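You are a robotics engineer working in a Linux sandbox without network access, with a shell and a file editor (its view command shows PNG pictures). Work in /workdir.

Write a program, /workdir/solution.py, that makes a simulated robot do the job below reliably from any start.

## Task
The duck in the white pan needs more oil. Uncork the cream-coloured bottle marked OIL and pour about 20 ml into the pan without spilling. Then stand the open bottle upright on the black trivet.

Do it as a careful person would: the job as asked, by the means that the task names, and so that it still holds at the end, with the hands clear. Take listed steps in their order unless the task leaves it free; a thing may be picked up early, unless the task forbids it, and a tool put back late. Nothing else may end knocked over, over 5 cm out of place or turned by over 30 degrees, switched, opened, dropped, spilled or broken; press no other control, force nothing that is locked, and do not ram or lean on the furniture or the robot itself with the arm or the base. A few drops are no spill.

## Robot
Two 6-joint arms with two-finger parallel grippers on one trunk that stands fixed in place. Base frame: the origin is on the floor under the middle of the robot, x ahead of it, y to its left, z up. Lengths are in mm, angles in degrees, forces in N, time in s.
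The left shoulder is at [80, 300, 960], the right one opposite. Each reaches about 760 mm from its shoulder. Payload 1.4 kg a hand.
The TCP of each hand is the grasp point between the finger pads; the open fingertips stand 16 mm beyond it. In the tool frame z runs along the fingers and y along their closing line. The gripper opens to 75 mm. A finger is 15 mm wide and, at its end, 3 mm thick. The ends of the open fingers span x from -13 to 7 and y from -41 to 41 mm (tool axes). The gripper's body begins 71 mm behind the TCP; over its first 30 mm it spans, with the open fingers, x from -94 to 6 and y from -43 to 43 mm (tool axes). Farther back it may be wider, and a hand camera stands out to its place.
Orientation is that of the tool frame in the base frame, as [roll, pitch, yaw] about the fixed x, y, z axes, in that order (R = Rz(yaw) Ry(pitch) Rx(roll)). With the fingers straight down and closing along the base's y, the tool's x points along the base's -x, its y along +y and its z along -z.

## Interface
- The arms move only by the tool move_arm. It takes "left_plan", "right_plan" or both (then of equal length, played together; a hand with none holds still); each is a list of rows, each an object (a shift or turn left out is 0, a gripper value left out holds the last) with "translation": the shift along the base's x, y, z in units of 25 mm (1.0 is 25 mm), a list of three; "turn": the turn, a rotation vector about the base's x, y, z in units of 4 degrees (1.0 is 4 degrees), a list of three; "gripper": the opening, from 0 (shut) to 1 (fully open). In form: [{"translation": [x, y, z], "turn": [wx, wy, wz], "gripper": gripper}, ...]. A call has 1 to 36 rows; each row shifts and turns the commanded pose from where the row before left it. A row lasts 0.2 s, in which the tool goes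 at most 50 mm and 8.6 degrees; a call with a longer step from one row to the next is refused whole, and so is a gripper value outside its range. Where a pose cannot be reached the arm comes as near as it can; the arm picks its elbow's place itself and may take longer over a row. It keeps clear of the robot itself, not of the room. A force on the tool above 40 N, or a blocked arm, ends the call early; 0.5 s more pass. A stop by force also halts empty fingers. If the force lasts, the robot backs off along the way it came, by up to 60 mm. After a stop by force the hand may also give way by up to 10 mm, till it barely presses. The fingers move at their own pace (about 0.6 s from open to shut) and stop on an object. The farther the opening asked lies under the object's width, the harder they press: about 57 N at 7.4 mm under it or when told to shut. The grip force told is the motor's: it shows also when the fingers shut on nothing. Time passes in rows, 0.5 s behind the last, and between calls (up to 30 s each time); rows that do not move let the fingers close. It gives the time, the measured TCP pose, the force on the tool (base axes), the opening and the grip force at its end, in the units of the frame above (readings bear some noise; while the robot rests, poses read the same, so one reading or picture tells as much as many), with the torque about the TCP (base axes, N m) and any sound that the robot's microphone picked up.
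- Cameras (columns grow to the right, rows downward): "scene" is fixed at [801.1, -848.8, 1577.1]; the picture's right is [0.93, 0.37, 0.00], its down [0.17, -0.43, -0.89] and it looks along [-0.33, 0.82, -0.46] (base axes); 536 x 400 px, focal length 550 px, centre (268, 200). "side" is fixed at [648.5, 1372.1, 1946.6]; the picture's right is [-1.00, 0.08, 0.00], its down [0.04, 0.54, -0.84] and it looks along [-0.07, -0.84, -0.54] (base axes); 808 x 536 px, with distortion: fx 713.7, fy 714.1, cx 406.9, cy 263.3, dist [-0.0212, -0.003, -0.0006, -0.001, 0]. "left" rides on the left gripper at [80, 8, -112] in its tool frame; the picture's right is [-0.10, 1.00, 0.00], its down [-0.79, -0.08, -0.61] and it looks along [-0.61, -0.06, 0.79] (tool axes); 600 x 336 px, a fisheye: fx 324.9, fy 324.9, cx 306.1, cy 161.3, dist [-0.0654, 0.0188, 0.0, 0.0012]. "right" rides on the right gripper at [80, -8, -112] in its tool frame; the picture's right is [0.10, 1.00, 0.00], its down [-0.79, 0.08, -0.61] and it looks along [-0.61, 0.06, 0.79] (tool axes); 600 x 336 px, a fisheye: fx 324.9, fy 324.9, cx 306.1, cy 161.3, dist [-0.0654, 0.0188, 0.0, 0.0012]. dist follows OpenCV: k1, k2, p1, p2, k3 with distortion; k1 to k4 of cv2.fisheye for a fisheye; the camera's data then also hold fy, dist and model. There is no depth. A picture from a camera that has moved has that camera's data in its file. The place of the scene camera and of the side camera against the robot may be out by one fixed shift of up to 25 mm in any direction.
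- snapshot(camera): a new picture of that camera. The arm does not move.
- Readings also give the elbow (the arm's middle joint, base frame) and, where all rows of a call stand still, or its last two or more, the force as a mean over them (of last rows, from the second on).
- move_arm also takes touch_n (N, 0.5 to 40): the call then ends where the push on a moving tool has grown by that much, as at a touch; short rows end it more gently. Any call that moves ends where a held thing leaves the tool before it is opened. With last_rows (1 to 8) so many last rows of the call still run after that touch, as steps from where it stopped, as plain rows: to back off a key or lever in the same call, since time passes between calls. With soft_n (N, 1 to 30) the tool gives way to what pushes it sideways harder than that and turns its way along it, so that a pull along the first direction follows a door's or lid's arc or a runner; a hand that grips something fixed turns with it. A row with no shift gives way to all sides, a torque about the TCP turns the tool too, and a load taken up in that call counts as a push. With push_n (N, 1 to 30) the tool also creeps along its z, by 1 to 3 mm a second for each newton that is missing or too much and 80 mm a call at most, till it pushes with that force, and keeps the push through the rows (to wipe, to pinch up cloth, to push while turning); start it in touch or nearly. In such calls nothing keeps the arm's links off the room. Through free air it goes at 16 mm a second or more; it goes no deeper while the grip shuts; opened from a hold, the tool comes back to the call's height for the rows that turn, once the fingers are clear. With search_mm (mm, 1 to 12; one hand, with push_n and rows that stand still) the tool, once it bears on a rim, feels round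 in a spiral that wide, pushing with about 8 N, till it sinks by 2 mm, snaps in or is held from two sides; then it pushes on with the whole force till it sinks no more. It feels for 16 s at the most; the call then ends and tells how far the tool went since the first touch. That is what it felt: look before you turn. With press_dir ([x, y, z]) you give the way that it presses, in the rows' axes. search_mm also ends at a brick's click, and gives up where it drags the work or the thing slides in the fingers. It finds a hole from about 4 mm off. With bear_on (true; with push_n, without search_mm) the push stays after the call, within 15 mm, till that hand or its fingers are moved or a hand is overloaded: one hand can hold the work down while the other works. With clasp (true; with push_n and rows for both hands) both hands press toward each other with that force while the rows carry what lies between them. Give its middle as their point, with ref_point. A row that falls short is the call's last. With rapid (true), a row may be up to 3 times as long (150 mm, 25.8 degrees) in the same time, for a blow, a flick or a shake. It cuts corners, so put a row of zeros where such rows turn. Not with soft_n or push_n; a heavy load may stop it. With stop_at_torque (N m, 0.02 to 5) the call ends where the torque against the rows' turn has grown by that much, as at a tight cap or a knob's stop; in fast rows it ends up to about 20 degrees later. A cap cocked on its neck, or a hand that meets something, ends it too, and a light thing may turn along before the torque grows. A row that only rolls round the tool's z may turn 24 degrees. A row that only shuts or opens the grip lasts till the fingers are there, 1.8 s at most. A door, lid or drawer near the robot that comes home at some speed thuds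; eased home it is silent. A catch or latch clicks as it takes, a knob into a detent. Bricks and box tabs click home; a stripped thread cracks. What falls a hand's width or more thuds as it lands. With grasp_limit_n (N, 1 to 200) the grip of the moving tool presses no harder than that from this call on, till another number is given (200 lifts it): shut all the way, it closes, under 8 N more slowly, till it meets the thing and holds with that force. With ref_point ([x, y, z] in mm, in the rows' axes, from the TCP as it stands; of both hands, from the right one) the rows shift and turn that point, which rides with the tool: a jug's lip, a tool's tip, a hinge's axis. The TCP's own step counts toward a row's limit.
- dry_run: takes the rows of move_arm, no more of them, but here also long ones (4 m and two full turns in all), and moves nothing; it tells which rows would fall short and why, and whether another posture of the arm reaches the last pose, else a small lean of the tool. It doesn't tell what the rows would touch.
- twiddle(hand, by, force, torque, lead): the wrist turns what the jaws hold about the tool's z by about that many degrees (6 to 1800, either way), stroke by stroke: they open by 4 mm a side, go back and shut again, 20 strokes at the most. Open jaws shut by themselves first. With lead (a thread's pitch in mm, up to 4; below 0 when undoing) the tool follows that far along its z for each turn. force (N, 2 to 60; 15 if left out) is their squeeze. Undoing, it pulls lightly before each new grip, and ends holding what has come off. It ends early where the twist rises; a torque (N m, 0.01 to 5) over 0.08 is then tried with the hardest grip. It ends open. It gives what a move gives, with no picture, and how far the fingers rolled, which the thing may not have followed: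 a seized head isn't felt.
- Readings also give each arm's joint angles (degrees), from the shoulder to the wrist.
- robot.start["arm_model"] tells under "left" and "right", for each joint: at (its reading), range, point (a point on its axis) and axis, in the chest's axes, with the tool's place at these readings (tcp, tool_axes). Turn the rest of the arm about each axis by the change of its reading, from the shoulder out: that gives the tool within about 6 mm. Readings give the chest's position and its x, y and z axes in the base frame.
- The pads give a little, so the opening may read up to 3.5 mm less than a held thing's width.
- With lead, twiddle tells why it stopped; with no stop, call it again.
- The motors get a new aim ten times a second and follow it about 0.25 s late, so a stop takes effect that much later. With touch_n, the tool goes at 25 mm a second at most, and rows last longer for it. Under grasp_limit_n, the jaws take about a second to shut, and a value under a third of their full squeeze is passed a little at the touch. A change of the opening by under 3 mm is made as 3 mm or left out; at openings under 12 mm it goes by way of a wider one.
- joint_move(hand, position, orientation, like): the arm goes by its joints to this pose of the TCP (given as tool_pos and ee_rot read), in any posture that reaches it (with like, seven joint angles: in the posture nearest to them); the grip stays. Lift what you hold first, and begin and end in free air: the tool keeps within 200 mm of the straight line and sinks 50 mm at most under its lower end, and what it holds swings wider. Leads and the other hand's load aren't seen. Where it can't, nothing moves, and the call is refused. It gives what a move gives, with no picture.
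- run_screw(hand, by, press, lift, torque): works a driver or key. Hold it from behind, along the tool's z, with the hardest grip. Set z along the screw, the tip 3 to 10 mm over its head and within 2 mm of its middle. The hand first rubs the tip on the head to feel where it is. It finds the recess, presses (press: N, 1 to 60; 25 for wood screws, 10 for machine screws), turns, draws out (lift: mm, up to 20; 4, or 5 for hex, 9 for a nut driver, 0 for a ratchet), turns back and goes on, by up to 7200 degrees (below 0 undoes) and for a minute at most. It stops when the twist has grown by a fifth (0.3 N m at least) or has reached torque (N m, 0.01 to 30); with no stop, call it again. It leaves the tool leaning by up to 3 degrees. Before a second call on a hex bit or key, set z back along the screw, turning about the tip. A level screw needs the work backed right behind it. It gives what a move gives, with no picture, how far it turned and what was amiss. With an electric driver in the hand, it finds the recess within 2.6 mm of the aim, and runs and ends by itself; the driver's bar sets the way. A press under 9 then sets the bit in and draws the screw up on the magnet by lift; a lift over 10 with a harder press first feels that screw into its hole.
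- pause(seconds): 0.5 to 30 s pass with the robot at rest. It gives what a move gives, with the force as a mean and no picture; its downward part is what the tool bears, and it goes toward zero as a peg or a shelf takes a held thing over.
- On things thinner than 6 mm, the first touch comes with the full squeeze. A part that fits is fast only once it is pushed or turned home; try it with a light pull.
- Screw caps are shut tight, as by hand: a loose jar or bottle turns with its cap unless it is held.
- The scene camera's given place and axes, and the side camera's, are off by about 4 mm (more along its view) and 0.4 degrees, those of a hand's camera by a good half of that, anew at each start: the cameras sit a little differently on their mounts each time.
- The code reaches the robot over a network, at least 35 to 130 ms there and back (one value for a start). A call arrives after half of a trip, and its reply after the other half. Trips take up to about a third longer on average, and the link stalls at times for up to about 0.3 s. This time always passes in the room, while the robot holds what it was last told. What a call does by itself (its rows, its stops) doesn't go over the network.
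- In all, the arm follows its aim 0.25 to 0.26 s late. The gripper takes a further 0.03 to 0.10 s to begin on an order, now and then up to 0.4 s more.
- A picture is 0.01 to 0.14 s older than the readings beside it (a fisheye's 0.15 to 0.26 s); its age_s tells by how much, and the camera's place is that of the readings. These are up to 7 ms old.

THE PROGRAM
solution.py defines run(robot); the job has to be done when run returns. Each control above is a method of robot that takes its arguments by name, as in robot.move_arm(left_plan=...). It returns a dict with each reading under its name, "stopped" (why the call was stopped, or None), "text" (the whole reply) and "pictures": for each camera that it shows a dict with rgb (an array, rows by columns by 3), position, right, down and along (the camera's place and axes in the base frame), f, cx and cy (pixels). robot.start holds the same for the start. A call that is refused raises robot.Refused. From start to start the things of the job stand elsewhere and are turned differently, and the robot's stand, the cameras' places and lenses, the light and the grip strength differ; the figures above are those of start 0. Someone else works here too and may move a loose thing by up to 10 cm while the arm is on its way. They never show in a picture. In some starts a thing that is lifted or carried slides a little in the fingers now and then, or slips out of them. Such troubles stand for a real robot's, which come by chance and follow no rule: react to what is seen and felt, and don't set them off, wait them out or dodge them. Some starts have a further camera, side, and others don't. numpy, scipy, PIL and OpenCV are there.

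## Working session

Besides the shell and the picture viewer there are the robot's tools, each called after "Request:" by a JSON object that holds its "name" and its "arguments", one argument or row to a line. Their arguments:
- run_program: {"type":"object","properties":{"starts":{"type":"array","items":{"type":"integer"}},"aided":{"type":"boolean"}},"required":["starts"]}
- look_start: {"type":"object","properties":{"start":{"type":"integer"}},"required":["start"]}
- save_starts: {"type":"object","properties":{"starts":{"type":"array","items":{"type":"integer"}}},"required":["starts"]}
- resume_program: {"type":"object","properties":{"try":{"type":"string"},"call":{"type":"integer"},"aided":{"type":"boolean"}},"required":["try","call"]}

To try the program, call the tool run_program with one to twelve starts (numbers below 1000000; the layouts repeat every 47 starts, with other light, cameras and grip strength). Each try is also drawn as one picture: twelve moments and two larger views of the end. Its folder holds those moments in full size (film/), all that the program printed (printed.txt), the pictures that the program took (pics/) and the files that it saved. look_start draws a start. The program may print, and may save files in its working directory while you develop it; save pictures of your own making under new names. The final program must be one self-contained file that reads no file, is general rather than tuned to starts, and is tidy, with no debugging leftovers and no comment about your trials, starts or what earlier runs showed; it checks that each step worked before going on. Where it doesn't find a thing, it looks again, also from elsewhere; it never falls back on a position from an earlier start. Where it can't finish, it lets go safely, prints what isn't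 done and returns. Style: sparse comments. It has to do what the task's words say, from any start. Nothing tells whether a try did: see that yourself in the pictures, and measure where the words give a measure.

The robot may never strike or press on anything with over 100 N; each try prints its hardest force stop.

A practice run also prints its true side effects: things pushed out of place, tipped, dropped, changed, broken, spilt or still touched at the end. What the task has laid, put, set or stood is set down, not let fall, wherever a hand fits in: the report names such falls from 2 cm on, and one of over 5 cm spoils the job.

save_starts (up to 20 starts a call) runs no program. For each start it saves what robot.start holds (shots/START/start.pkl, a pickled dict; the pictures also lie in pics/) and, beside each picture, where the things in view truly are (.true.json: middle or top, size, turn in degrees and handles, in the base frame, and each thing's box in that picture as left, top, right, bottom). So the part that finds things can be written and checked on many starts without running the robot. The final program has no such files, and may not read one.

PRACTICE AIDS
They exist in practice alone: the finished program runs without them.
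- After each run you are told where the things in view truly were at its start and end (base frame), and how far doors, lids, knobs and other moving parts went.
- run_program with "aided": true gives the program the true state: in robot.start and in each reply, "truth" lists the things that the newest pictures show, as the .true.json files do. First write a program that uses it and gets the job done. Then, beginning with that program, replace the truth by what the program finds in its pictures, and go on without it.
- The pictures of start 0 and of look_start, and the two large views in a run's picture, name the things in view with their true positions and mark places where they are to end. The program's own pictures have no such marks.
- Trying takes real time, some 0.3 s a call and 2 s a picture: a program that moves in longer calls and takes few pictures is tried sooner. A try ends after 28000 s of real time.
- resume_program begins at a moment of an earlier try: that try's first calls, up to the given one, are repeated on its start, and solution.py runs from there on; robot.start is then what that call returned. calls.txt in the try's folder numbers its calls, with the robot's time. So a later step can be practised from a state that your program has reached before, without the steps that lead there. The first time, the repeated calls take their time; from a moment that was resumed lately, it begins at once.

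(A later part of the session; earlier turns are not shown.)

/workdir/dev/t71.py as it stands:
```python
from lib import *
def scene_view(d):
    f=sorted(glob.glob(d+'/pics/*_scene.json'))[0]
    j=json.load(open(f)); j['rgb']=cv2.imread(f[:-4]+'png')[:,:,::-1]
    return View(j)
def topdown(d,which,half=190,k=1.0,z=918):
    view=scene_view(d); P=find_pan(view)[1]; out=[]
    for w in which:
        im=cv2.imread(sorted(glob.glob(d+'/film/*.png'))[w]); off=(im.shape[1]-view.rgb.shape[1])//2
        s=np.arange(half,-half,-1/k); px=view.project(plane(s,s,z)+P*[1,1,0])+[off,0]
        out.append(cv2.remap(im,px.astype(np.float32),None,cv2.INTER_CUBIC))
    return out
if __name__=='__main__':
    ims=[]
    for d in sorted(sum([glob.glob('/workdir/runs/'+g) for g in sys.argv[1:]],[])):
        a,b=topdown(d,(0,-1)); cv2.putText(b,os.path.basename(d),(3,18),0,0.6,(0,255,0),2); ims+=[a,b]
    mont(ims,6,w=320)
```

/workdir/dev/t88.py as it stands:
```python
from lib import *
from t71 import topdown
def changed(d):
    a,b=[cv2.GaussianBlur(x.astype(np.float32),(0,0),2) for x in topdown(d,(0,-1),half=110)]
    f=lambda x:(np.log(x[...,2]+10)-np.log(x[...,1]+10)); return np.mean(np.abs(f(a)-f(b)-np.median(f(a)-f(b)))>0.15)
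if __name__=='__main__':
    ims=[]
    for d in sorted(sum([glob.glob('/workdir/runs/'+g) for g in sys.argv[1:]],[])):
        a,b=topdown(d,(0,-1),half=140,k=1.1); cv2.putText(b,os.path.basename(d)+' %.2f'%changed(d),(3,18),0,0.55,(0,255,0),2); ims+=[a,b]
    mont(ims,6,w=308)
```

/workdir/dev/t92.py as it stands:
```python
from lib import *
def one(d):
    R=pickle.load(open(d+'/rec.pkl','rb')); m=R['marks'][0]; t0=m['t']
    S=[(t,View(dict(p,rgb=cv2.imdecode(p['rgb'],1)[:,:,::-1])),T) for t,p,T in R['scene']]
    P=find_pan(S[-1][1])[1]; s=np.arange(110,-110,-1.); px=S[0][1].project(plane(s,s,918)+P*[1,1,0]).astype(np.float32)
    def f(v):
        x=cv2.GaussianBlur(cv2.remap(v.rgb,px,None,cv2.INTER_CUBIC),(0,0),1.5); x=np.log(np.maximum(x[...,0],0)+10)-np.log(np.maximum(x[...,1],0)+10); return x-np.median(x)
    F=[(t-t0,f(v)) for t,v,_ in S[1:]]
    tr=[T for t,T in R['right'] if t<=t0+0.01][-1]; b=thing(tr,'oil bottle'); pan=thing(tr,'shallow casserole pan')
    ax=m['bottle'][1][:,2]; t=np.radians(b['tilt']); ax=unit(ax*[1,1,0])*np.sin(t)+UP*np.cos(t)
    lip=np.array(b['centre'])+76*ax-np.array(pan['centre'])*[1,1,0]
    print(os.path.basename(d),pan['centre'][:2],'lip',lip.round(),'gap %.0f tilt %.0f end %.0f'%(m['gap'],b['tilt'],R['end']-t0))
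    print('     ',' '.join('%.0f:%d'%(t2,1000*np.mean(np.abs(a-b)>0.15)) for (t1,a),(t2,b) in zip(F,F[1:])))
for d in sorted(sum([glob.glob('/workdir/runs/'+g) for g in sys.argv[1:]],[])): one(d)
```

Request:
{"name": "run_program", "arguments": {
  "starts": [1085,1088,1089,1090,1096,1100,1106,1109,1110,1112,1121,1125],
  "aided": true
}}

```text
start 1085: the program ran to its end; ended at 190 s after 324 calls; force stops 0; side effects: none; picture: runs/104_start1085/film.png
truly, at the start (base frame, mm): oil bottle middle [451.0, -75.0, 976.0], turned 77.0 degrees; shallow casserole pan middle [770.0, 40.0, 934.0], turned -90.0 degrees; trivet top [476.0, 121.0, 918.0], turned 66.0 degrees; trivet middle [476.0, 121.0, 909.0], turned 66.0 degrees; hob power key middle [624.0, 160.0, 905.0], slid to -0.0 (shut 0.0, open 2.0); minus key middle [624.0, 115.0, 905.0], slid to -0.0 (shut 0.0, open 2.0); cork stopper middle [451.0, -75.0, 1055.0], turned 77.0 degrees; plus key middle [624.0, 75.0, 905.0], slid to -0.0 (shut 0.0, open 2.0); duck piece middle [668.0, 104.0, 924.0], turned -90.0 degrees; duck piece middle [698.0, 143.0, 924.0], turned -90.0 degrees; slotted turner middle [758.0, 367.0, 916.0], turned -2.0 degrees; duck piece middle [691.0, 106.0, 920.0], turned -90.0 degrees
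truly, at the end (base frame, mm): oil bottle middle [479.0, 131.0, 994.0], turned 134.0 degrees; shallow casserole pan middle [770.0, 40.0, 934.0], turned -90.0 degrees; trivet top [476.0, 121.0, 918.0], turned 66.0 degrees; trivet middle [476.0, 121.0, 909.0], turned 66.0 degrees; cork stopper middle [497.0, 332.0, 913.0], turned -88.0 degrees; plus key middle [624.0, 75.0, 905.0], slid to -0.0 (shut 0.0, open 2.0); minus key middle [624.0, 115.0, 905.0], slid to -0.0 (shut 0.0, open 2.0); left zone key middle [624.0, 10.0, 905.0], slid to -0.0 (shut 0.0, open 2.0); hob power key middle [624.0, 160.0, 905.0], slid to -0.0 (shut 0.0, open 2.0); middle zone key middle [624.0, -45.0, 905.0], slid to -0.0 (shut 0.0, open 2.0); duck piece middle [668.0, 104.0, 924.0], turned -90.0 degrees; duck piece middle [665.0, 14.0, 921.0], turned -90.0 degrees; duck piece middle [685.0, 43.0, 919.0], turned -90.0 degrees; right zone key middle [624.0, -100.0, 905.0], slid to -0.0 (shut 0.0, open 2.0); duck piece middle [691.0, 106.0, 920.0], turned -90.0 degrees; duck piece middle [680.0, -40.0, 921.0], turned -90.0 degrees
truly, parts that move: hob power key slides from 0 (shut) to 2 (open) mm: -0 at the start, -0 to -0 on the way, -0 at the end; minus key slides from 0 (shut) to 2 (open) mm: -0 at the start, -0 to -0 on the way, -0 at the end; plus key slides from 0 (shut) to 2 (open) mm: -0 at the start, -0 to -0 on the way, -0 at the end; right zone key slides from 0 (shut) to 2 (open) mm: -0 at the start, -0 to -0 on the way, -0 at the end; middle zone key slides from 0 (shut) to 2 (open) mm: -0 at the start, -0 to -0 on the way, -0 at the end; left zone key slides from 0 (shut) to 2 (open) mm: -0 at the start, -0 to -0 on the way, -0 at the end; top pan drawer unit pan drawer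 slides from 0 (shut) to 635 (open) mm: 0 at the start, 0 to 0 on the way, 0 at the end; top drawer unit drawer slides from 0 (shut) to 635 (open) mm: 0 at the start, 0 to 0 on the way, 0 at the end

start 1088: the program ran to its end; ended at 200 s after 317 calls; force stops 0; side effects: none; picture: runs/104_start1088/film.png
truly, at the start (base frame, mm): oil bottle middle [422.0, -183.0, 976.0], turned 53.0 degrees; shallow casserole pan middle [820.0, -210.0, 934.0], turned -90.0 degrees; trivet top [482.0, 28.0, 918.0], turned -110.0 degrees; cork stopper middle [422.0, -183.0, 1055.0], turned 53.0 degrees; trivet middle [482.0, 28.0, 909.0], turned -110.0 degrees; middle zone key middle [674.0, -295.0, 905.0], slid to -0.0 (shut 0.0, open 2.0); right zone key middle [674.0, -350.0, 905.0], slid to -0.0 (shut 0.0, open 2.0); left zone key middle [674.0, -240.0, 905.0], slid to -0.0 (shut 0.0, open 2.0); plus key middle [674.0, -175.0, 905.0], slid to -0.0 (shut 0.0, open 2.0); minus key middle [674.0, -135.0, 905.0], slid to -0.0 (shut 0.0, open 2.0); top drawer unit drawer middle [690.0, 250.0, 777.0], slid to 0.0 (shut 0.0, open 635.0); duck piece middle [715.0, -236.0, 921.0], turned -90.0 degrees; hob power key middle [674.0, -90.0, 905.0], slid to -0.0 (shut 0.0, open 2.0); duck piece middle [730.0, -290.0, 921.0], turned -90.0 degrees; top pan drawer unit pan drawer middle [689.0, -450.0, 776.0], slid to 0.0 (shut 0.0, open 635.0); duck piece middle [735.0, -207.0, 919.0], turned -90.0 degrees
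truly, at the end (base frame, mm): oil bottle middle [483.0, 27.0, 994.0], turned 40.0 degrees; shallow casserole pan middle [820.0, -210.0, 934.0], turned -90.0 degrees; trivet top [482.0, 28.0, 918.0], turned -110.0 degrees; trivet middle [482.0, 28.0, 909.0], turned -110.0 degrees; cork stopper middle [501.0, 224.0, 913.0], turned 169.0 degrees; hob power key middle [674.0, -90.0, 905.0], slid to -0.0 (shut 0.0, open 2.0); minus key middle [674.0, -135.0, 905.0], slid to -0.0 (shut 0.0, open 2.0); plus key middle [674.0, -175.0, 905.0], slid to -0.0 (shut 0.0, open 2.0); duck piece middle [718.0, -146.0, 924.0], turned -90.0 degrees; duck piece middle [748.0, -107.0, 924.0], turned -91.0 degrees; left zone key middle [674.0, -240.0, 905.0], slid to -0.0 (shut 0.0, open 2.0); duck piece middle [741.0, -144.0, 920.0], turned -90.0 degrees; duck piece middle [764.0, -112.0, 939.0], turned 42.0 degrees; duck piece middle [759.0, -134.0, 920.0], turned -90.0 degrees; duck piece middle [735.0, -190.0, 922.0], turned -160.0 degrees; duck piece middle [779.0, -98.0, 925.0], turned -90.0 degrees
truly, parts that move: middle zone key slides from 0 (shut) to 2 (open) mm: -0 at the start, -0 to -0 on the way, -0 at the end; right zone key slides from 0 (shut) to 2 (open) mm: -0 at the start, -0 to -0 on the way, -0 at the end; left zone key slides from 0 (shut) to 2 (open) mm: -0 at the start, -0 to -0 on the way, -0 at the end; plus key slides from 0 (shut) to 2 (open) mm: -0 at the start, -0 to -0 on the way, -0 at the end; minus key slides from 0 (shut) to 2 (open) mm: -0 at the start, -0 to -0 on the way, -0 at the end; top drawer unit drawer slides from 0 (shut) to 635 (open) mm: 0 at the start, 0 to 0 on the way, 0 at the end; hob power key slides from 0 (shut) to 2 (open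) mm: -0 at the start, -0 to -0 on the way, -0 at the end; top pan drawer unit pan drawer slides from 0 (shut) to 635 (open) mm: 0 at the start, 0 to 0 on the way, 0 at the end

start 1089: the program ran to its end; ended at 170 s after 272 calls; force stops 0; side effects: none; picture: runs/104_start1089/film.png
truly, at the start (base frame, mm): oil bottle middle [489.0, -33.0, 976.0], turned -16.0 degrees; shallow casserole pan middle [770.0, 40.0, 934.0], turned -90.0 degrees; trivet top [444.0, 206.0, 918.0], turned 116.0 degrees; trivet middle [444.0, 206.0, 909.0], turned 116.0 degrees; hob power key middle [624.0, 160.0, 905.0], slid to -0.0 (shut 0.0, open 2.0); cork stopper middle [489.0, -33.0, 1055.0], turned -16.0 degrees; minus key middle [624.0, 115.0, 905.0], slid to -0.0 (shut 0.0, open 2.0); plus key middle [624.0, 75.0, 905.0], slid to -0.0 (shut 0.0, open 2.0); duck piece middle [668.0, 104.0, 924.0], turned -90.0 degrees; duck piece middle [698.0, 143.0, 924.0], turned -90.0 degrees; slotted turner middle [758.0, 367.0, 916.0], turned -2.0 degrees; duck piece middle [691.0, 106.0, 920.0], turned -90.0 degrees; left zone key middle [624.0, 10.0, 905.0], slid to -0.0 (shut 0.0, open 2.0)
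truly, at the end (base frame, mm): oil bottle middle [446.0, 214.0, 994.0], turned -36.0 degrees; shallow casserole pan middle [770.0, 40.0, 934.0], turned -90.0 degrees; trivet top [444.0, 206.0, 918.0], turned 116.0 degrees; trivet middle [444.0, 206.0, 909.0], turned 116.0 degrees; cork stopper middle [459.0, 416.0, 913.0], turned 108.0 degrees; hob power key middle [624.0, 160.0, 905.0], slid to -0.0 (shut 0.0, open 2.0); minus key middle [624.0, 115.0, 905.0], slid to -0.0 (shut 0.0, open 2.0); plus key middle [624.0, 75.0, 905.0], slid to -0.0 (shut 0.0, open 2.0); duck piece middle [668.0, 104.0, 924.0], turned -90.0 degrees; left zone key middle [624.0, 10.0, 905.0], slid to -0.0 (shut 0.0, open 2.0); duck piece middle [691.0, 106.0, 920.0], turned -90.0 degrees; duck piece middle [698.0, 143.0, 924.0], turned -91.0 degrees; duck piece middle [687.0, 50.0, 921.0], turned -34.0 degrees; duck piece middle [670.0, 17.0, 924.0], turned -37.0 degrees; middle zone key middle [624.0, -45.0, 905.0], slid to -0.0 (shut 0.0, open 2.0); duck piece middle [706.0, 116.0, 920.0], turned -90.0 degrees
truly, parts that move: hob power key slides from 0 (shut) to 2 (open) mm: -0 at the start, -0 to -0 on the way, -0 at the end; minus key slides from 0 (shut) to 2 (open) mm: -0 at the start, -0 to -0 on the way, -0 at the end; plus key slides from 0 (shut) to 2 (open) mm: -0 at the start, -0 to -0 on the way, -0 at the end; left zone key slides from 0 (shut) to 2 (open) mm: -0 at the start, -0 to -0 on the way, -0 at the end; right zone key slides from 0 (shut) to 2 (open) mm: -0 at the start, -0 to -0 on the way, -0 at the end; middle zone key slides from 0 (shut) to 2 (open) mm: -0 at the start, -0 to -0 on the way, -0 at the end; top pan drawer unit pan drawer slides from 0 (shut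) to 635 (open) mm: 0 at the start, 0 to 0 on the way, 0 at the end; top drawer unit drawer slides from 0 (shut) to 635 (open) mm: 0 at the start, 0 to 0 on the way, 0 at the end

start 1090: the program ran to its end; ended at 199 s after 305 calls; force stops 0; side effects: none; picture: runs/104_start1090/film.png
truly, at the start (base frame, mm): oil bottle middle [518.0, -304.0, 976.0], turned 63.0 degrees; shallow casserole pan middle [820.0, -210.0, 934.0], turned -90.0 degrees; trivet top [471.0, 93.0, 918.0], turned -118.0 degrees; trivet middle [471.0, 93.0, 909.0], turned -118.0 degrees; cork stopper middle [518.0, -304.0, 1055.0], turned 63.0 degrees; middle zone key middle [674.0, -295.0, 905.0], slid to -0.0 (shut 0.0, open 2.0); right zone key middle [674.0, -350.0, 905.0], slid to -0.0 (shut 0.0, open 2.0); left zone key middle [674.0, -240.0, 905.0], slid to -0.0 (shut 0.0, open 2.0); plus key middle [674.0, -175.0, 905.0], slid to -0.0 (shut 0.0, open 2.0); top drawer unit drawer middle [690.0, 250.0, 777.0], slid to 0.0 (shut 0.0, open 635.0); minus key middle [674.0, -135.0, 905.0], slid to -0.0 (shut 0.0, open 2.0); duck piece middle [715.0, -236.0, 921.0], turned -90.0 degrees; top pan drawer unit pan drawer middle [689.0, -450.0, 776.0], slid to 0.0 (shut 0.0, open 635.0); duck piece middle [730.0, -290.0, 921.0], turned -90.0 degrees; hob power key middle [674.0, -90.0, 905.0], slid to -0.0 (shut 0.0, open 2.0); duck piece middle [735.0, -207.0, 919.0], turned -90.0 degrees
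truly, at the end (base frame, mm): oil bottle middle [484.0, 100.0, 994.0], turned 135.0 degrees; shallow casserole pan middle [820.0, -210.0, 934.0], turned -90.0 degrees; trivet top [471.0, 93.0, 918.0], turned -118.0 degrees; trivet middle [471.0, 93.0, 909.0], turned -118.0 degrees; cork stopper middle [488.0, 299.0, 913.0], turned -87.0 degrees; hob power key middle [674.0, -90.0, 905.0], slid to -0.0 (shut 0.0, open 2.0); minus key middle [674.0, -135.0, 905.0], slid to -0.0 (shut 0.0, open 2.0); plus key middle [674.0, -175.0, 905.0], slid to -0.0 (shut 0.0, open 2.0); duck piece middle [718.0, -146.0, 924.0], turned -90.0 degrees; duck piece middle [748.0, -107.0, 924.0], turned -91.0 degrees; slotted turner middle [808.0, 117.0, 916.0], turned -2.0 degrees; duck piece middle [741.0, -144.0, 920.0], turned -90.0 degrees; duck piece middle [755.0, -134.0, 920.0], turned -90.0 degrees; duck piece middle [779.0, -98.0, 925.0], turned -90.0 degrees; left zone key middle [674.0, -240.0, 905.0], slid to -0.0 (shut 0.0, open 2.0); duck piece middle [727.0, -196.0, 923.0], turned -119.0 degrees
truly, parts that move: middle zone key slides from 0 (shut) to 2 (open) mm: -0 at the start, -0 to -0 on the way, -0 at the end; right zone key slides from 0 (shut) to 2 (open) mm: -0 at the start, -0 to -0 on the way, -0 at the end; left zone key slides from 0 (shut) to 2 (open) mm: -0 at the start, -0 to -0 on the way, -0 at the end; plus key slides from 0 (shut) to 2 (open) mm: -0 at the start, -0 to -0 on the way, -0 at the end; top drawer unit drawer slides from 0 (shut) to 635 (open) mm: 0 at the start, 0 to 0 on the way, 0 at the end; minus key slides from 0 (shut) to 2 (open) mm: -0 at the start, -0 to -0 on the way, -0 at the end; top pan drawer unit pan drawer slides from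 0 (shut) to 635 (open) mm: 0 at the start, 0 to 0 on the way, 0 at the end; hob power key slides from 0 (shut) to 2 (open) mm: -0 at the start, -0 to -0 on the way, -0 at the end

start 1096: the program ran to its end; ended at 224 s after 389 calls; force stops 0; side effects: none; picture: runs/104_start1096/film.png
truly, at the start (base frame, mm): oil bottle middle [439.0, -269.0, 976.0], turned 136.0 degrees; shallow casserole pan middle [820.0, -210.0, 934.0], turned -90.0 degrees; trivet top [453.0, -52.0, 918.0], turned -6.0 degrees; cork stopper middle [439.0, -269.0, 1055.0], turned 136.0 degrees; trivet middle [453.0, -52.0, 909.0], turned -6.0 degrees; right zone key middle [674.0, -350.0, 905.0], slid to -0.0 (shut 0.0, open 2.0); middle zone key middle [674.0, -295.0, 905.0], slid to -0.0 (shut 0.0, open 2.0); left zone key middle [674.0, -240.0, 905.0], slid to -0.0 (shut 0.0, open 2.0); top drawer unit drawer middle [690.0, 250.0, 777.0], slid to 0.0 (shut 0.0, open 635.0); top pan drawer unit pan drawer middle [689.0, -450.0, 776.0], slid to 0.0 (shut 0.0, open 635.0); plus key middle [674.0, -175.0, 905.0], slid to -0.0 (shut 0.0, open 2.0); duck piece middle [715.0, -236.0, 921.0], turned -90.0 degrees; duck piece middle [730.0, -290.0, 921.0], turned -90.0 degrees; minus key middle [674.0, -135.0, 905.0], slid to -0.0 (shut 0.0, open 2.0)
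truly, at the end (base frame, mm): oil bottle middle [441.0, -76.0, 993.0], turned -146.0 degrees; shallow casserole pan middle [820.0, -210.0, 934.0], turned -90.0 degrees; trivet top [451.0, -53.0, 918.0], turned -6.0 degrees; trivet middle [452.0, -52.0, 909.0], turned -6.0 degrees; cork stopper middle [459.0, 141.0, 913.0], turned -18.0 degrees; minus key middle [674.0, -135.0, 905.0], slid to -0.0 (shut 0.0, open 2.0); hob power key middle [674.0, -90.0, 905.0], slid to -0.0 (shut 0.0, open 2.0); plus key middle [674.0, -175.0, 905.0], slid to -0.0 (shut 0.0, open 2.0); left zone key middle [674.0, -240.0, 905.0], slid to -0.0 (shut 0.0, open 2.0); duck piece middle [718.0, -146.0, 924.0], turned -90.0 degrees; middle zone key middle [674.0, -295.0, 905.0], slid to -0.0 (shut 0.0, open 2.0); duck piece middle [715.0, -236.0, 921.0], turned -90.0 degrees; duck piece middle [741.0, -144.0, 920.0], turned -90.0 degrees; duck piece middle [735.0, -207.0, 919.0], turned -90.0 degrees; duck piece middle [748.0, -107.0, 924.0], turned -91.0 degrees; duck piece middle [756.0, -134.0, 920.0], turned -90.0 degrees
truly, parts that move: right zone key slides from 0 (shut) to 2 (open) mm: -0 at the start, -0 to -0 on the way, -0 at the end; middle zone key slides from 0 (shut) to 2 (open) mm: -0 at the start, -0 to -0 on the way, -0 at the end; left zone key slides from 0 (shut) to 2 (open) mm: -0 at the start, -0 to -0 on the way, -0 at the end; top drawer unit drawer slides from 0 (shut) to 635 (open) mm: 0 at the start, 0 to 0 on the way, 0 at the end; top pan drawer unit pan drawer slides from 0 (shut) to 635 (open) mm: 0 at the start, 0 to 0 on the way, 0 at the end; plus key slides from 0 (shut) to 2 (open) mm: -0 at the start, -0 to -0 on the way, -0 at the end; minus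 key slides from 0 (shut) to 2 (open) mm: -0 at the start, -0 to -0 on the way, -0 at the end; hob power key slides from 0 (shut) to 2 (open) mm: -0 at the start, -0 to -0 on the way, -0 at the end

start 1100: the program ran to its end; ended at 171 s after 288 calls; force stops 0; side effects: none; picture: runs/104_start1100/film.png
truly, at the start (base frame, mm): oil bottle middle [534.0, -78.0, 976.0], turned 120.0 degrees; shallow casserole pan middle [770.0, -10.0, 934.0], turned -90.0 degrees; trivet top [422.0, 168.0, 918.0], turned 48.0 degrees; trivet middle [422.0, 168.0, 909.0], turned 48.0 degrees; hob power key middle [624.0, 110.0, 905.0], slid to -0.0 (shut 0.0, open 2.0); minus key middle [624.0, 65.0, 905.0], slid to -0.0 (shut 0.0, open 2.0); slotted turner middle [758.0, 317.0, 916.0], turned -2.0 degrees; plus key middle [624.0, 25.0, 905.0], slid to -0.0 (shut 0.0, open 2.0); cork stopper middle [534.0, -78.0, 1055.0], turned 120.0 degrees; top drawer unit drawer middle [640.0, 450.0, 777.0], slid to 0.0 (shut 0.0, open 635.0)
truly, at the end (base frame, mm): oil bottle middle [434.0, 178.0, 994.0], turned 142.0 degrees; shallow casserole pan middle [770.0, -10.0, 934.0], turned -90.0 degrees; trivet top [422.0, 168.0, 918.0], turned 48.0 degrees; trivet middle [422.0, 168.0, 909.0], turned 48.0 degrees; cork stopper middle [446.0, 388.0, 913.0], turned -73.0 degrees; hob power key middle [624.0, 110.0, 905.0], slid to -0.0 (shut 0.0, open 2.0); minus key middle [624.0, 65.0, 905.0], slid to -0.0 (shut 0.0, open 2.0); plus key middle [624.0, 25.0, 905.0], slid to -0.0 (shut 0.0, open 2.0); duck piece middle [668.0, 54.0, 924.0], turned -91.0 degrees; left zone key middle [624.0, -40.0, 905.0], slid to -0.0 (shut 0.0, open 2.0); duck piece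 middle [689.0, 61.0, 920.0], turned -90.0 degrees; duck piece middle [698.0, 93.0, 924.0], turned -91.0 degrees; duck piece middle [682.0, -13.0, 928.0], turned -54.0 degrees; duck piece middle [667.0, -38.0, 922.0], turned -121.0 degrees; middle zone key middle [624.0, -95.0, 905.0], slid to -0.0 (shut 0.0, open 2.0); duck piece middle [705.0, 67.0, 920.0], turned -91.0 degrees
truly, parts that move: hob power key slides from 0 (shut) to 2 (open) mm: -0 at the start, -0 to -0 on the way, -0 at the end; minus key slides from 0 (shut) to 2 (open) mm: -0 at the start, -0 to -0 on the way, -0 at the end; plus key slides from 0 (shut) to 2 (open) mm: -0 at the start, -0 to -0 on the way, -0 at the end; top drawer unit drawer slides from 0 (shut) to 635 (open) mm: 0 at the start, 0 to 0 on the way, 0 at the end; right zone key slides from 0 (shut) to 2 (open) mm: -0 at the start, -0 to -0 on the way, -0 at the end; middle zone key slides from 0 (shut) to 2 (open) mm: -0 at the start, -0 to -0 on the way, -0 at the end; left zone key slides from 0 (shut) to 2 (open) mm: -0 at the start, -0 to -0 on the way, -0 at the end

start 1106: the program ran to its end; ended at 215 s after 347 calls; force stops 0; side effects: none; picture: runs/104_start1106/film.png
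truly, at the start (base frame, mm): oil bottle middle [422.0, -93.0, 976.0], turned 178.0 degrees; shallow casserole pan middle [770.0, -10.0, 934.0], turned -90.0 degrees; trivet top [409.0, 249.0, 918.0], turned -106.0 degrees; trivet middle [409.0, 249.0, 909.0], turned -106.0 degrees; hob power key middle [624.0, 110.0, 905.0], slid to -0.0 (shut 0.0, open 2.0); cork stopper middle [422.0, -93.0, 1055.0], turned 178.0 degrees; minus key middle [624.0, 65.0, 905.0], slid to -0.0 (shut 0.0, open 2.0); slotted turner middle [758.0, 317.0, 916.0], turned -2.0 degrees; plus key middle [624.0, 25.0, 905.0], slid to -0.0 (shut 0.0, open 2.0); top drawer unit drawer middle [640.0, 450.0, 777.0], slid to 0.0 (shut 0.0, open 635.0)
truly, at the end (base frame, mm): oil bottle middle [411.0, 246.0, 994.0], turned -122.0 degrees; shallow casserole pan middle [770.0, -10.0, 934.0], turned -90.0 degrees; trivet top [409.0, 249.0, 918.0], turned -107.0 degrees; trivet middle [409.0, 249.0, 909.0], turned -107.0 degrees; cork stopper middle [432.0, 451.0, 913.0], turned 23.0 degrees; hob power key middle [624.0, 110.0, 905.0], slid to -0.0 (shut 0.0, open 2.0); minus key middle [624.0, 65.0, 905.0], slid to -0.0 (shut 0.0, open 2.0); plus key middle [624.0, 25.0, 905.0], slid to -0.0 (shut 0.0, open 2.0); duck piece middle [668.0, 54.0, 924.0], turned -90.0 degrees; duck piece middle [698.0, 93.0, 924.0], turned -91.0 degrees; duck piece middle [691.0, 56.0, 920.0], turned -90.0 degrees; duck piece middle [706.0, 66.0, 920.0], turned -90.0 degrees; duck piece middle [685.0, -7.0, 919.0], turned -90.0 degrees; duck piece middle [729.0, 102.0, 925.0], turned -90.0 degrees; duck piece middle [665.0, -36.0, 921.0], turned -90.0 degrees; slotted turner middle [758.0, 317.0, 916.0], turned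 -2.0 degrees
truly, parts that move: hob power key slides from 0 (shut) to 2 (open) mm: -0 at the start, -0 to -0 on the way, -0 at the end; minus key slides from 0 (shut) to 2 (open) mm: -0 at the start, -0 to -0 on the way, -0 at the end; plus key slides from 0 (shut) to 2 (open) mm: -0 at the start, -0 to -0 on the way, -0 at the end; top drawer unit drawer slides from 0 (shut) to 635 (open) mm: 0 at the start, 0 to 0 on the way, 0 at the end; right zone key slides from 0 (shut) to 2 (open) mm: -0 at the start, -0 to -0 on the way, -0 at the end; middle zone key slides from 0 (shut) to 2 (open) mm: -0 at the start, -0 to -0 on the way, -0 at the end; left zone key slides from 0 (shut) to 2 (open) mm: -0 at the start, -0 to -0 on the way, -0 at the end

start 1109: the program ran to its end; ended at 203 s after 333 calls; force stops 0; side effects: none; picture: runs/104_start1109/film.png
truly, at the start (base frame, mm): oil bottle middle [455.0, 108.0, 976.0], turned 43.0 degrees; shallow casserole pan middle [770.0, -10.0, 934.0], turned -90.0 degrees; trivet top [438.0, 283.0, 918.0], turned -148.0 degrees; trivet middle [438.0, 283.0, 909.0], turned -148.0 degrees; cork stopper middle [455.0, 108.0, 1055.0], turned 43.0 degrees; hob power key middle [624.0, 110.0, 905.0], slid to -0.0 (shut 0.0, open 2.0); minus key middle [624.0, 65.0, 905.0], slid to -0.0 (shut 0.0, open 2.0); slotted turner middle [758.0, 317.0, 916.0], turned -2.0 degrees; plus key middle [624.0, 25.0, 905.0], slid to -0.0 (shut 0.0, open 2.0)
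truly, at the end (base frame, mm): oil bottle middle [408.0, 259.0, 994.0], turned 57.0 degrees; shallow casserole pan middle [770.0, -10.0, 934.0], turned -90.0 degrees; trivet top [438.0, 283.0, 918.0], turned -148.0 degrees; trivet middle [438.0, 283.0, 909.0], turned -148.0 degrees; hob power key middle [624.0, 110.0, 905.0], slid to -0.0 (shut 0.0, open 2.0); cork stopper middle [451.0, 502.0, 913.0], turned -154.0 degrees; minus key middle [624.0, 65.0, 905.0], slid to -0.0 (shut 0.0, open 2.0); duck piece middle [668.0, 54.0, 924.0], turned -90.0 degrees; duck piece middle [698.0, 93.0, 924.0], turned -91.0 degrees; duck piece middle [691.0, 56.0, 920.0], turned -90.0 degrees; left zone key middle [624.0, -40.0, 905.0], slid to -0.0 (shut 0.0, open 2.0); duck piece middle [706.0, 66.0, 920.0], turned -90.0 degrees; duck piece middle [729.0, 102.0, 925.0], turned -90.0 degrees; duck piece middle [685.0, -7.0, 919.0], turned -90.0 degrees; slotted turner middle [758.0, 317.0, 916.0], turned -2.0 degrees; duck piece middle [665.0, -36.0, 921.0], turned -90.0 degrees
truly, parts that move: hob power key slides from 0 (shut) to 2 (open) mm: -0 at the start, -0 to -0 on the way, -0 at the end; minus key slides from 0 (shut) to 2 (open) mm: -0 at the start, -0 to -0 on the way, -0 at the end; plus key slides from 0 (shut) to 2 (open) mm: -0 at the start, -0 to -0 on the way, -0 at the end; left zone key slides from 0 (shut) to 2 (open) mm: -0 at the start, -0 to -0 on the way, -0 at the end; middle zone key slides from 0 (shut) to 2 (open) mm: -0 at the start, -0 to -0 on the way, -0 at the end; right zone key slides from 0 (shut) to 2 (open) mm: -0 at the start, -0 to -0 on the way, -0 at the end; top drawer unit drawer slides from 0 (shut) to 635 (open) mm: 0 at the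 start, 0 to 0 on the way, 0 at the end

start 1110: the program ran to its end; ended at 159 s after 247 calls; force stops 0; side effects: none; picture: runs/104_start1110/film.png
truly, at the start (base frame, mm): oil bottle middle [566.0, -47.0, 976.0], turned -76.0 degrees; shallow casserole pan middle [770.0, -10.0, 934.0], turned -90.0 degrees; trivet top [419.0, 148.0, 918.0], turned -72.0 degrees; trivet middle [419.0, 148.0, 909.0], turned -72.0 degrees; hob power key middle [624.0, 110.0, 905.0], slid to -0.0 (shut 0.0, open 2.0); minus key middle [624.0, 65.0, 905.0], slid to -0.0 (shut 0.0, open 2.0); slotted turner middle [758.0, 317.0, 916.0], turned -2.0 degrees; cork stopper middle [566.0, -47.0, 1055.0], turned -76.0 degrees; top drawer unit drawer middle [640.0, 450.0, 777.0], slid to 0.0 (shut 0.0, open 635.0)
truly, at the end (base frame, mm): oil bottle middle [412.0, 154.0, 994.0], turned -36.0 degrees; shallow casserole pan middle [770.0, -10.0, 934.0], turned -90.0 degrees; trivet top [419.0, 148.0, 918.0], turned -72.0 degrees; trivet middle [419.0, 148.0, 909.0], turned -72.0 degrees; cork stopper middle [435.0, 353.0, 913.0], turned 99.0 degrees; hob power key middle [624.0, 110.0, 905.0], slid to -0.0 (shut 0.0, open 2.0); minus key middle [624.0, 65.0, 905.0], slid to -0.0 (shut 0.0, open 2.0); plus key middle [624.0, 25.0, 905.0], slid to -0.0 (shut 0.0, open 2.0); left zone key middle [624.0, -40.0, 905.0], slid to -0.0 (shut 0.0, open 2.0); duck piece middle [668.0, 54.0, 924.0], turned -90.0 degrees; duck piece middle [665.0, -36.0, 921.0], turned -90.0 degrees; duck piece middle [691.0, 56.0, 920.0], turned -90.0 degrees; middle zone key middle [624.0, -95.0, 905.0], slid to -0.0 (shut 0.0, open 2.0); duck piece middle [698.0, 93.0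, 924.0], turned -91.0 degrees; duck piece middle [685.0, -7.0, 919.0], turned -90.0 degrees; duck piece middle [706.0, 66.0, 920.0], turned -90.0 degrees
truly, parts that move: hob power key slides from 0 (shut) to 2 (open) mm: -0 at the start, -0 to -0 on the way, -0 at the end; minus key slides from 0 (shut) to 2 (open) mm: -0 at the start, -0 to -0 on the way, -0 at the end; top drawer unit drawer slides from 0 (shut) to 635 (open) mm: 0 at the start, 0 to 0 on the way, 0 at the end; right zone key slides from 0 (shut) to 2 (open) mm: -0 at the start, -0 to -0 on the way, -0 at the end; middle zone key slides from 0 (shut) to 2 (open) mm: -0 at the start, -0 to -0 on the way, -0 at the end; left zone key slides from 0 (shut) to 2 (open) mm: -0 at the start, -0 to -0 on the way, -0 at the end; plus key slides from 0 (shut) to 2 (open) mm: -0 at the start, -0 to -0 on the way, -0 at the end

start 1112: the program ran to its end; ended at 205 s after 316 calls; force stops 0; side effects: none; picture: runs/104_start1112/film.png
truly, at the start (base frame, mm): oil bottle middle [501.0, -173.0, 976.0], turned 82.0 degrees; shallow casserole pan middle [820.0, -210.0, 934.0], turned -90.0 degrees; trivet top [472.0, -9.0, 918.0], turned 147.0 degrees; cork stopper middle [501.0, -173.0, 1055.0], turned 82.0 degrees; trivet middle [472.0, -9.0, 909.0], turned 147.0 degrees; middle zone key middle [674.0, -295.0, 905.0], slid to -0.0 (shut 0.0, open 2.0); right zone key middle [674.0, -350.0, 905.0], slid to -0.0 (shut 0.0, open 2.0); left zone key middle [674.0, -240.0, 905.0], slid to -0.0 (shut 0.0, open 2.0); plus key middle [674.0, -175.0, 905.0], slid to -0.0 (shut 0.0, open 2.0); minus key middle [674.0, -135.0, 905.0], slid to -0.0 (shut 0.0, open 2.0);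 top drawer unit drawer middle [690.0, 250.0, 777.0], slid to 0.0 (shut 0.0, open 635.0); duck piece middle [715.0, -236.0, 921.0], turned -90.0 degrees; hob power key middle [674.0, -90.0, 905.0], slid to -0.0 (shut 0.0, open 2.0); duck piece middle [730.0, -290.0, 921.0], turned -90.0 degrees; top pan drawer unit pan drawer middle [689.0, -450.0, 776.0], slid to 0.0 (shut 0.0, open 635.0); duck piece middle [735.0, -207.0, 919.0], turned -90.0 degrees
truly, at the end (base frame, mm): oil bottle middle [470.0, -11.0, 994.0], turned 128.0 degrees; shallow casserole pan middle [820.0, -210.0, 934.0], turned -90.0 degrees; trivet top [472.0, -9.0, 918.0], turned 147.0 degrees; trivet middle [472.0, -9.0, 909.0], turned 147.0 degrees; cork stopper middle [477.0, 197.0, 913.0], turned -103.0 degrees; hob power key middle [674.0, -90.0, 905.0], slid to -0.0 (shut 0.0, open 2.0); minus key middle [674.0, -135.0, 905.0], slid to -0.0 (shut 0.0, open 2.0); plus key middle [674.0, -175.0, 905.0], slid to -0.0 (shut 0.0, open 2.0); duck piece middle [718.0, -146.0, 924.0], turned -90.0 degrees; left zone key middle [674.0, -240.0, 905.0], slid to -0.0 (shut 0.0, open 2.0); duck piece middle [748.0, -107.0, 924.0], turned -90.0 degrees; duck piece middle [741.0, -144.0, 920.0], turned -90.0 degrees; duck piece middle [715.0, -236.0, 921.0], turned -90.0 degrees; duck piece middle [735.0, -207.0, 919.0], turned -90.0 degrees; duck piece middle [756.0, -134.0, 920.0], turned -90.0 degrees; middle zone key middle [674.0, -295.0, 905.0], slid to -0.0 (shut 0.0, open 2.0)
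truly, parts that move: middle zone key slides from 0 (shut) to 2 (open) mm: -0 at the start, -0 to -0 on the way, -0 at the end; right zone key slides from 0 (shut) to 2 (open) mm: -0 at the start, -0 to -0 on the way, -0 at the end; left zone key slides from 0 (shut) to 2 (open) mm: -0 at the start, -0 to -0 on the way, -0 at the end; plus key slides from 0 (shut) to 2 (open) mm: -0 at the start, -0 to -0 on the way, -0 at the end; minus key slides from 0 (shut) to 2 (open) mm: -0 at the start, -0 to -0 on the way, -0 at the end; top drawer unit drawer slides from 0 (shut) to 635 (open) mm: 0 at the start, 0 to 0 on the way, 0 at the end; hob power key slides from 0 (shut) to 2 (open) mm: -0 at the start, -0 to -0 on the way, -0 at the end; top pan drawer unit pan drawer slides from 0 (shut) to 635 (open) mm: 0 at the start, 0 to 0 on the way, 0 at the end

start 1121: the program ran to its end; ended at 173 s after 322 calls; force stops 0; side effects: none; picture: runs/104_start1121/film.png
truly, at the start (base frame, mm): oil bottle middle [426.0, -53.0, 976.0], turned -26.0 degrees; shallow casserole pan middle [770.0, -10.0, 934.0], turned -90.0 degrees; trivet top [404.0, 234.0, 918.0], turned -9.0 degrees; trivet middle [404.0, 234.0, 909.0], turned -9.0 degrees; cork stopper middle [426.0, -53.0, 1055.0], turned -26.0 degrees; hob power key middle [624.0, 110.0, 905.0], slid to -0.0 (shut 0.0, open 2.0); minus key middle [624.0, 65.0, 905.0], slid to -0.0 (shut 0.0, open 2.0); slotted turner middle [758.0, 317.0, 916.0], turned -2.0 degrees; plus key middle [624.0, 25.0, 905.0], slid to -0.0 (shut 0.0, open 2.0); top drawer unit drawer middle [640.0, 450.0, 777.0], slid to 0.0 (shut 0.0, open 635.0)
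truly, at the end (base frame, mm): oil bottle middle [412.0, 245.0, 994.0], turned -34.0 degrees; shallow casserole pan middle [770.0, -10.0, 934.0], turned -90.0 degrees; trivet top [404.0, 234.0, 918.0], turned -9.0 degrees; trivet middle [404.0, 234.0, 909.0], turned -9.0 degrees; cork stopper middle [421.0, 444.0, 913.0], turned 111.0 degrees; hob power key middle [624.0, 110.0, 905.0], slid to -0.0 (shut 0.0, open 2.0); minus key middle [624.0, 65.0, 905.0], slid to -0.0 (shut 0.0, open 2.0); plus key middle [624.0, 25.0, 905.0], slid to -0.0 (shut 0.0, open 2.0); duck piece middle [668.0, 54.0, 924.0], turned -90.0 degrees; duck piece middle [698.0, 93.0, 924.0], turned -91.0 degrees; duck piece middle [691.0, 56.0, 920.0], turned -90.0 degrees; duck piece middle [706.0, 66.0, 920.0], turned -90.0 degrees; duck piece middle [685.0, -7.0, 919.0], turned -90.0 degrees; duck piece middle [665.0, -36.0, 921.0], turned -90.0 degrees; duck piece middle [729.0, 102.0, 925.0], turned -90.0 degrees; duck piece middle [723.0, 23.0, 919.0], turned -90.0 degrees
truly, parts that move: hob power key slides from 0 (shut) to 2 (open) mm: -0 at the start, -0 to -0 on the way, -0 at the end; minus key slides from 0 (shut) to 2 (open) mm: -0 at the start, -0 to -0 on the way, -0 at the end; plus key slides from 0 (shut) to 2 (open) mm: -0 at the start, -0 to -0 on the way, -0 at the end; top drawer unit drawer slides from 0 (shut) to 635 (open) mm: 0 at the start, 0 to 0 on the way, 0 at the end; right zone key slides from 0 (shut) to 2 (open) mm: -0 at the start, -0 to -0 on the way, -0 at the end; middle zone key slides from 0 (shut) to 2 (open) mm: -0 at the start, -0 to -0 on the way, -0 at the end; left zone key slides from 0 (shut) to 2 (open) mm: -0 at the start, -0 to -0 on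 the way, -0 at the end

start 1125: the program ran to its end; ended at 186 s after 269 calls; force stops 0; side effects: none; picture: runs/104_start1125/film.png
truly, at the start (base frame, mm): oil bottle middle [485.0, -102.0, 976.0], turned 115.0 degrees; shallow casserole pan middle [770.0, 40.0, 934.0], turned -90.0 degrees; trivet top [480.0, 192.0, 918.0], turned 63.0 degrees; trivet middle [480.0, 192.0, 909.0], turned 63.0 degrees; hob power key middle [624.0, 160.0, 905.0], slid to -0.0 (shut 0.0, open 2.0); minus key middle [624.0, 115.0, 905.0], slid to -0.0 (shut 0.0, open 2.0); plus key middle [624.0, 75.0, 905.0], slid to -0.0 (shut 0.0, open 2.0); duck piece middle [668.0, 104.0, 924.0], turned -90.0 degrees; duck piece middle [698.0, 143.0, 924.0], turned -90.0 degrees; cork stopper middle [485.0, -102.0, 1055.0], turned 115.0 degrees; slotted turner middle [758.0, 367.0, 916.0], turned -2.0 degrees; duck piece middle [691.0, 106.0, 920.0], turned -90.0 degrees
truly, at the end (base frame, mm): oil bottle middle [469.0, 209.0, 994.0], turned 141.0 degrees; shallow casserole pan middle [770.0, 40.0, 934.0], turned -90.0 degrees; trivet top [480.0, 192.0, 918.0], turned 63.0 degrees; trivet middle [480.0, 192.0, 909.0], turned 63.0 degrees; hob power key middle [624.0, 160.0, 905.0], slid to -0.0 (shut 0.0, open 2.0); minus key middle [624.0, 115.0, 905.0], slid to -0.0 (shut 0.0, open 2.0); plus key middle [624.0, 75.0, 905.0], slid to -0.0 (shut 0.0, open 2.0); duck piece middle [668.0, 104.0, 924.0], turned -90.0 degrees; cork stopper middle [473.0, 400.0, 913.0], turned -68.0 degrees; left zone key middle [624.0, 10.0, 905.0], slid to -0.0 (shut 0.0, open 2.0); duck piece middle [691.0, 106.0, 920.0], turned -90.0 degrees; duck piece middle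 [698.0, 143.0, 924.0], turned -91.0 degrees; duck piece middle [665.0, 14.0, 921.0], turned -90.0 degrees; duck piece middle [685.0, 43.0, 919.0], turned -90.0 degrees; duck piece middle [706.0, 116.0, 920.0], turned -90.0 degrees; middle zone key middle [624.0, -45.0, 905.0], slid to -0.0 (shut 0.0, open 2.0)
truly, parts that move: hob power key slides from 0 (shut) to 2 (open) mm: -0 at the start, -0 to -0 on the way, -0 at the end; minus key slides from 0 (shut) to 2 (open) mm: -0 at the start, -0 to -0 on the way, -0 at the end; plus key slides from 0 (shut) to 2 (open) mm: -0 at the start, -0 to -0 on the way, -0 at the end; right zone key slides from 0 (shut) to 2 (open) mm: -0 at the start, -0 to -0 on the way, -0 at the end; middle zone key slides from 0 (shut) to 2 (open) mm: -0 at the start, -0 to -0 on the way, -0 at the end; left zone key slides from 0 (shut) to 2 (open) mm: -0 at the start, -0 to -0 on the way, -0 at the end; top drawer unit drawer slides from 0 (shut) to 635 (open) mm: 0 at the start, 0 to 0 on the way, 0 at the end; second drawer unit drawer slides from 0 (shut) to 635 (open) mm: 0 at the start, 0 to 0 on the way, 0 at the end
```

```bash
cd /workdir; ls; ls runs | tail -30; cat build.sh
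```

```text
build.sh
dev
parts
pics
runs
shots
solution.py
start0
t29.pkl
102_start1032
102_start1033
102_start1034
102_start1035
102_start1036
102_start1037
103_start1026
103_start1027
103_start1031
103_start1033
103_start1036
103_start1038
103_start1039
103_start1040
103_start1041
103_start1042
103_start1043
103_start1044
104_start1085
104_start1088
104_start1089
104_start1090
104_start1096
104_start1100
104_start1106
104_start1109
104_start1110
104_start1112
104_start1121
104_start1125
#!/bin/bash
cd /workdir; cat parts/*.py "$@" > solution.py; python -c "exec(open('solution.py').read())"
```

```bash
cd /workdir/dev; python t92.py '104*' 2>&1 | tail -30; python t93.py '104*' 2>&1 | tail -30; python t76.py '104*' 2>&1 | tail -30; python t88.py '104*' 2>&1 | tail
```

```text
104_start1085 [770.0, 40.0] lip [ -53.  -47. 1030.] gap 48 tilt 92 end 22
      6:65 9:0 10:0 11:0 12:0 13:0 14:0 14:0 16:0 18:0 19:0 21:0 22:0
104_start1088 [820.0, -210.0] lip [ -48.  -48. 1041.] gap 43 tilt 93 end 25
      7:205 10:231 11:247 12:191 13:161 14:213 15:183 16:201 17:202 19:270 20:226 22:289 24:317 25:266
104_start1089 [770.0, 40.0] lip [ -50.  -46. 1031.] gap 48 tilt 92 end 22
      7:49 9:0 10:116 11:163 12:165 13:164 14:165 15:147 15:139 17:172 18:154 19:204 21:171 22:147
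104_start1090 [820.0, -210.0] lip [ -57.  -79. 1063.] gap 49 tilt 92 end 24
      8:633 10:168 11:136 12:146 13:96 14:107 15:148 16:147 18:126 19:184 21:192 23:271 24:170
104_start1096 [820.0, -210.0] lip [ -43.  -44. 1029.] gap 43 tilt 93 end 25
      7:21 9:1 10:0 11:0 13:0 14:0 14:1 15:1 16:0 17:0 18:0 19:0 20:0 22:0 24:0 25:1
104_start1100 [770.0, -10.0] lip [ -38.  -47. 1038.] gap 48 tilt 90 end 23
      7:186 9:0 10:102 12:157 12:186 13:164 14:180 15:120 16:145 17:172 18:214 20:95 21:151 23:98
104_start1106 [770.0, -10.0] lip [ -32.  -41. 1027.] gap 42 tilt 92 end 27
      8:19 10:0 11:0 13:0 14:0 15:0 16:0 17:0 18:0 19:0 20:0 22:0 23:0 25:0 27:0
104_start1109 [770.0, -10.0] lip [ -39.  -38. 1020.] gap 43 tilt 90 end 25
      8:33 10:1 11:1 12:2 13:2 14:2 15:2 16:2 16:1 17:3 18:3 19:2 20:2 22:2 24:2 25:3
104_start1110 [770.0, -10.0] lip [ -34.  -51. 1046.] gap 48 tilt 88 end 24
      7:12 9:0 10:0 12:0 13:0 14:0 14:0 15:0 16:0 17:0 19:0 21:0 23:0 24:0
104_start1112 [820.0, -210.0] lip [ -42.  -49. 1040.] gap 48 tilt 88 end 28
      7:9 9:0 11:0 12:0 13:0 14:0 16:0 16:0 17:0 18:0 19:0 20:0 22:0 23:0 25:0 27:0 28:0
104_start1121 [770.0, -10.0] lip [ -35.  -40. 1020.] gap 49 tilt 93 end 23
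      8:12 10:0 11:0 12:0 13:1 14:0 14:0 15:0 16:0 18:0 20:0 21:0 23:0
104_start1125 [770.0, 40.0] lip [ -51.  -75. 1065.] gap 48 tilt 89 end 24
      7:113 9:0 10:0 12:0 13:0 14:0 14:0 15:0 16:0 18:0 19:0 20:0 22:0 24:0
104_1085       [770  40] true [-53 -47  67] believed [-49 -48  66] err [-4  1  1] rimoff [-3  0 11] 48 -1 0.05
104_1088       [ 820 -210] true [-48 -48  78] believed [-40 -44  66] err [-8 -5 12] rimoff [-17   3  27] 43 -4 0.48
104_1089       [770  40] true [-50 -46  68] believed [-51 -51  67] err [2 5 1] rimoff [-3  2 16] 48 0 0.31
104_1090       [ 820 -210] true [-57 -79 100] believed [-38 -48  76] err [-19 -31  25] rimoff [-18 -38  29] 49 -0 0.36
104_1096       [ 820 -210] true [-43 -44  66] believed [-52 -47  66] err [8 3 0] rimoff [-3  4 22] 43 -0 0.06
104_1100       [770 -10] true [-38 -47  75] believed [-37 -44  71] err [-1 -3  4] rimoff [-3 -2 14] 48 -1 0.42
104_1106       [770 -10] true [-32 -41  64] believed [-37 -44  67] err [ 6  2 -2] rimoff [-1  4 16] 42 -3 0.06
104_1109       [770 -10] true [-39 -38  57] believed [-39 -48  64] err [ 0 10 -7] rimoff [0 8 0] 43 0 0.10
104_1110       [770 -10] true [-34 -51  83] believed [-36 -46  79] err [ 2 -6  3] rimoff [ 4 -4  5] 48 -1 0.10
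104_1112       [ 820 -210] true [-42 -49  77] believed [-47 -49  73] err [4 0 4] rimoff [-4  2 20] 48 -2 0.08
104_1121       [770 -10] true [-35 -40  57] believed [-39 -45  59] err [ 5  5 -2] rimoff [ 0  6 14] 49 -2 0.06
104_1125       [770  40] true [-51 -75 102] believed [-49 -53  83] err [ -2 -23  19] rimoff [  8 -29  16] 48 4 0.06
pours 12 blobs 13
```

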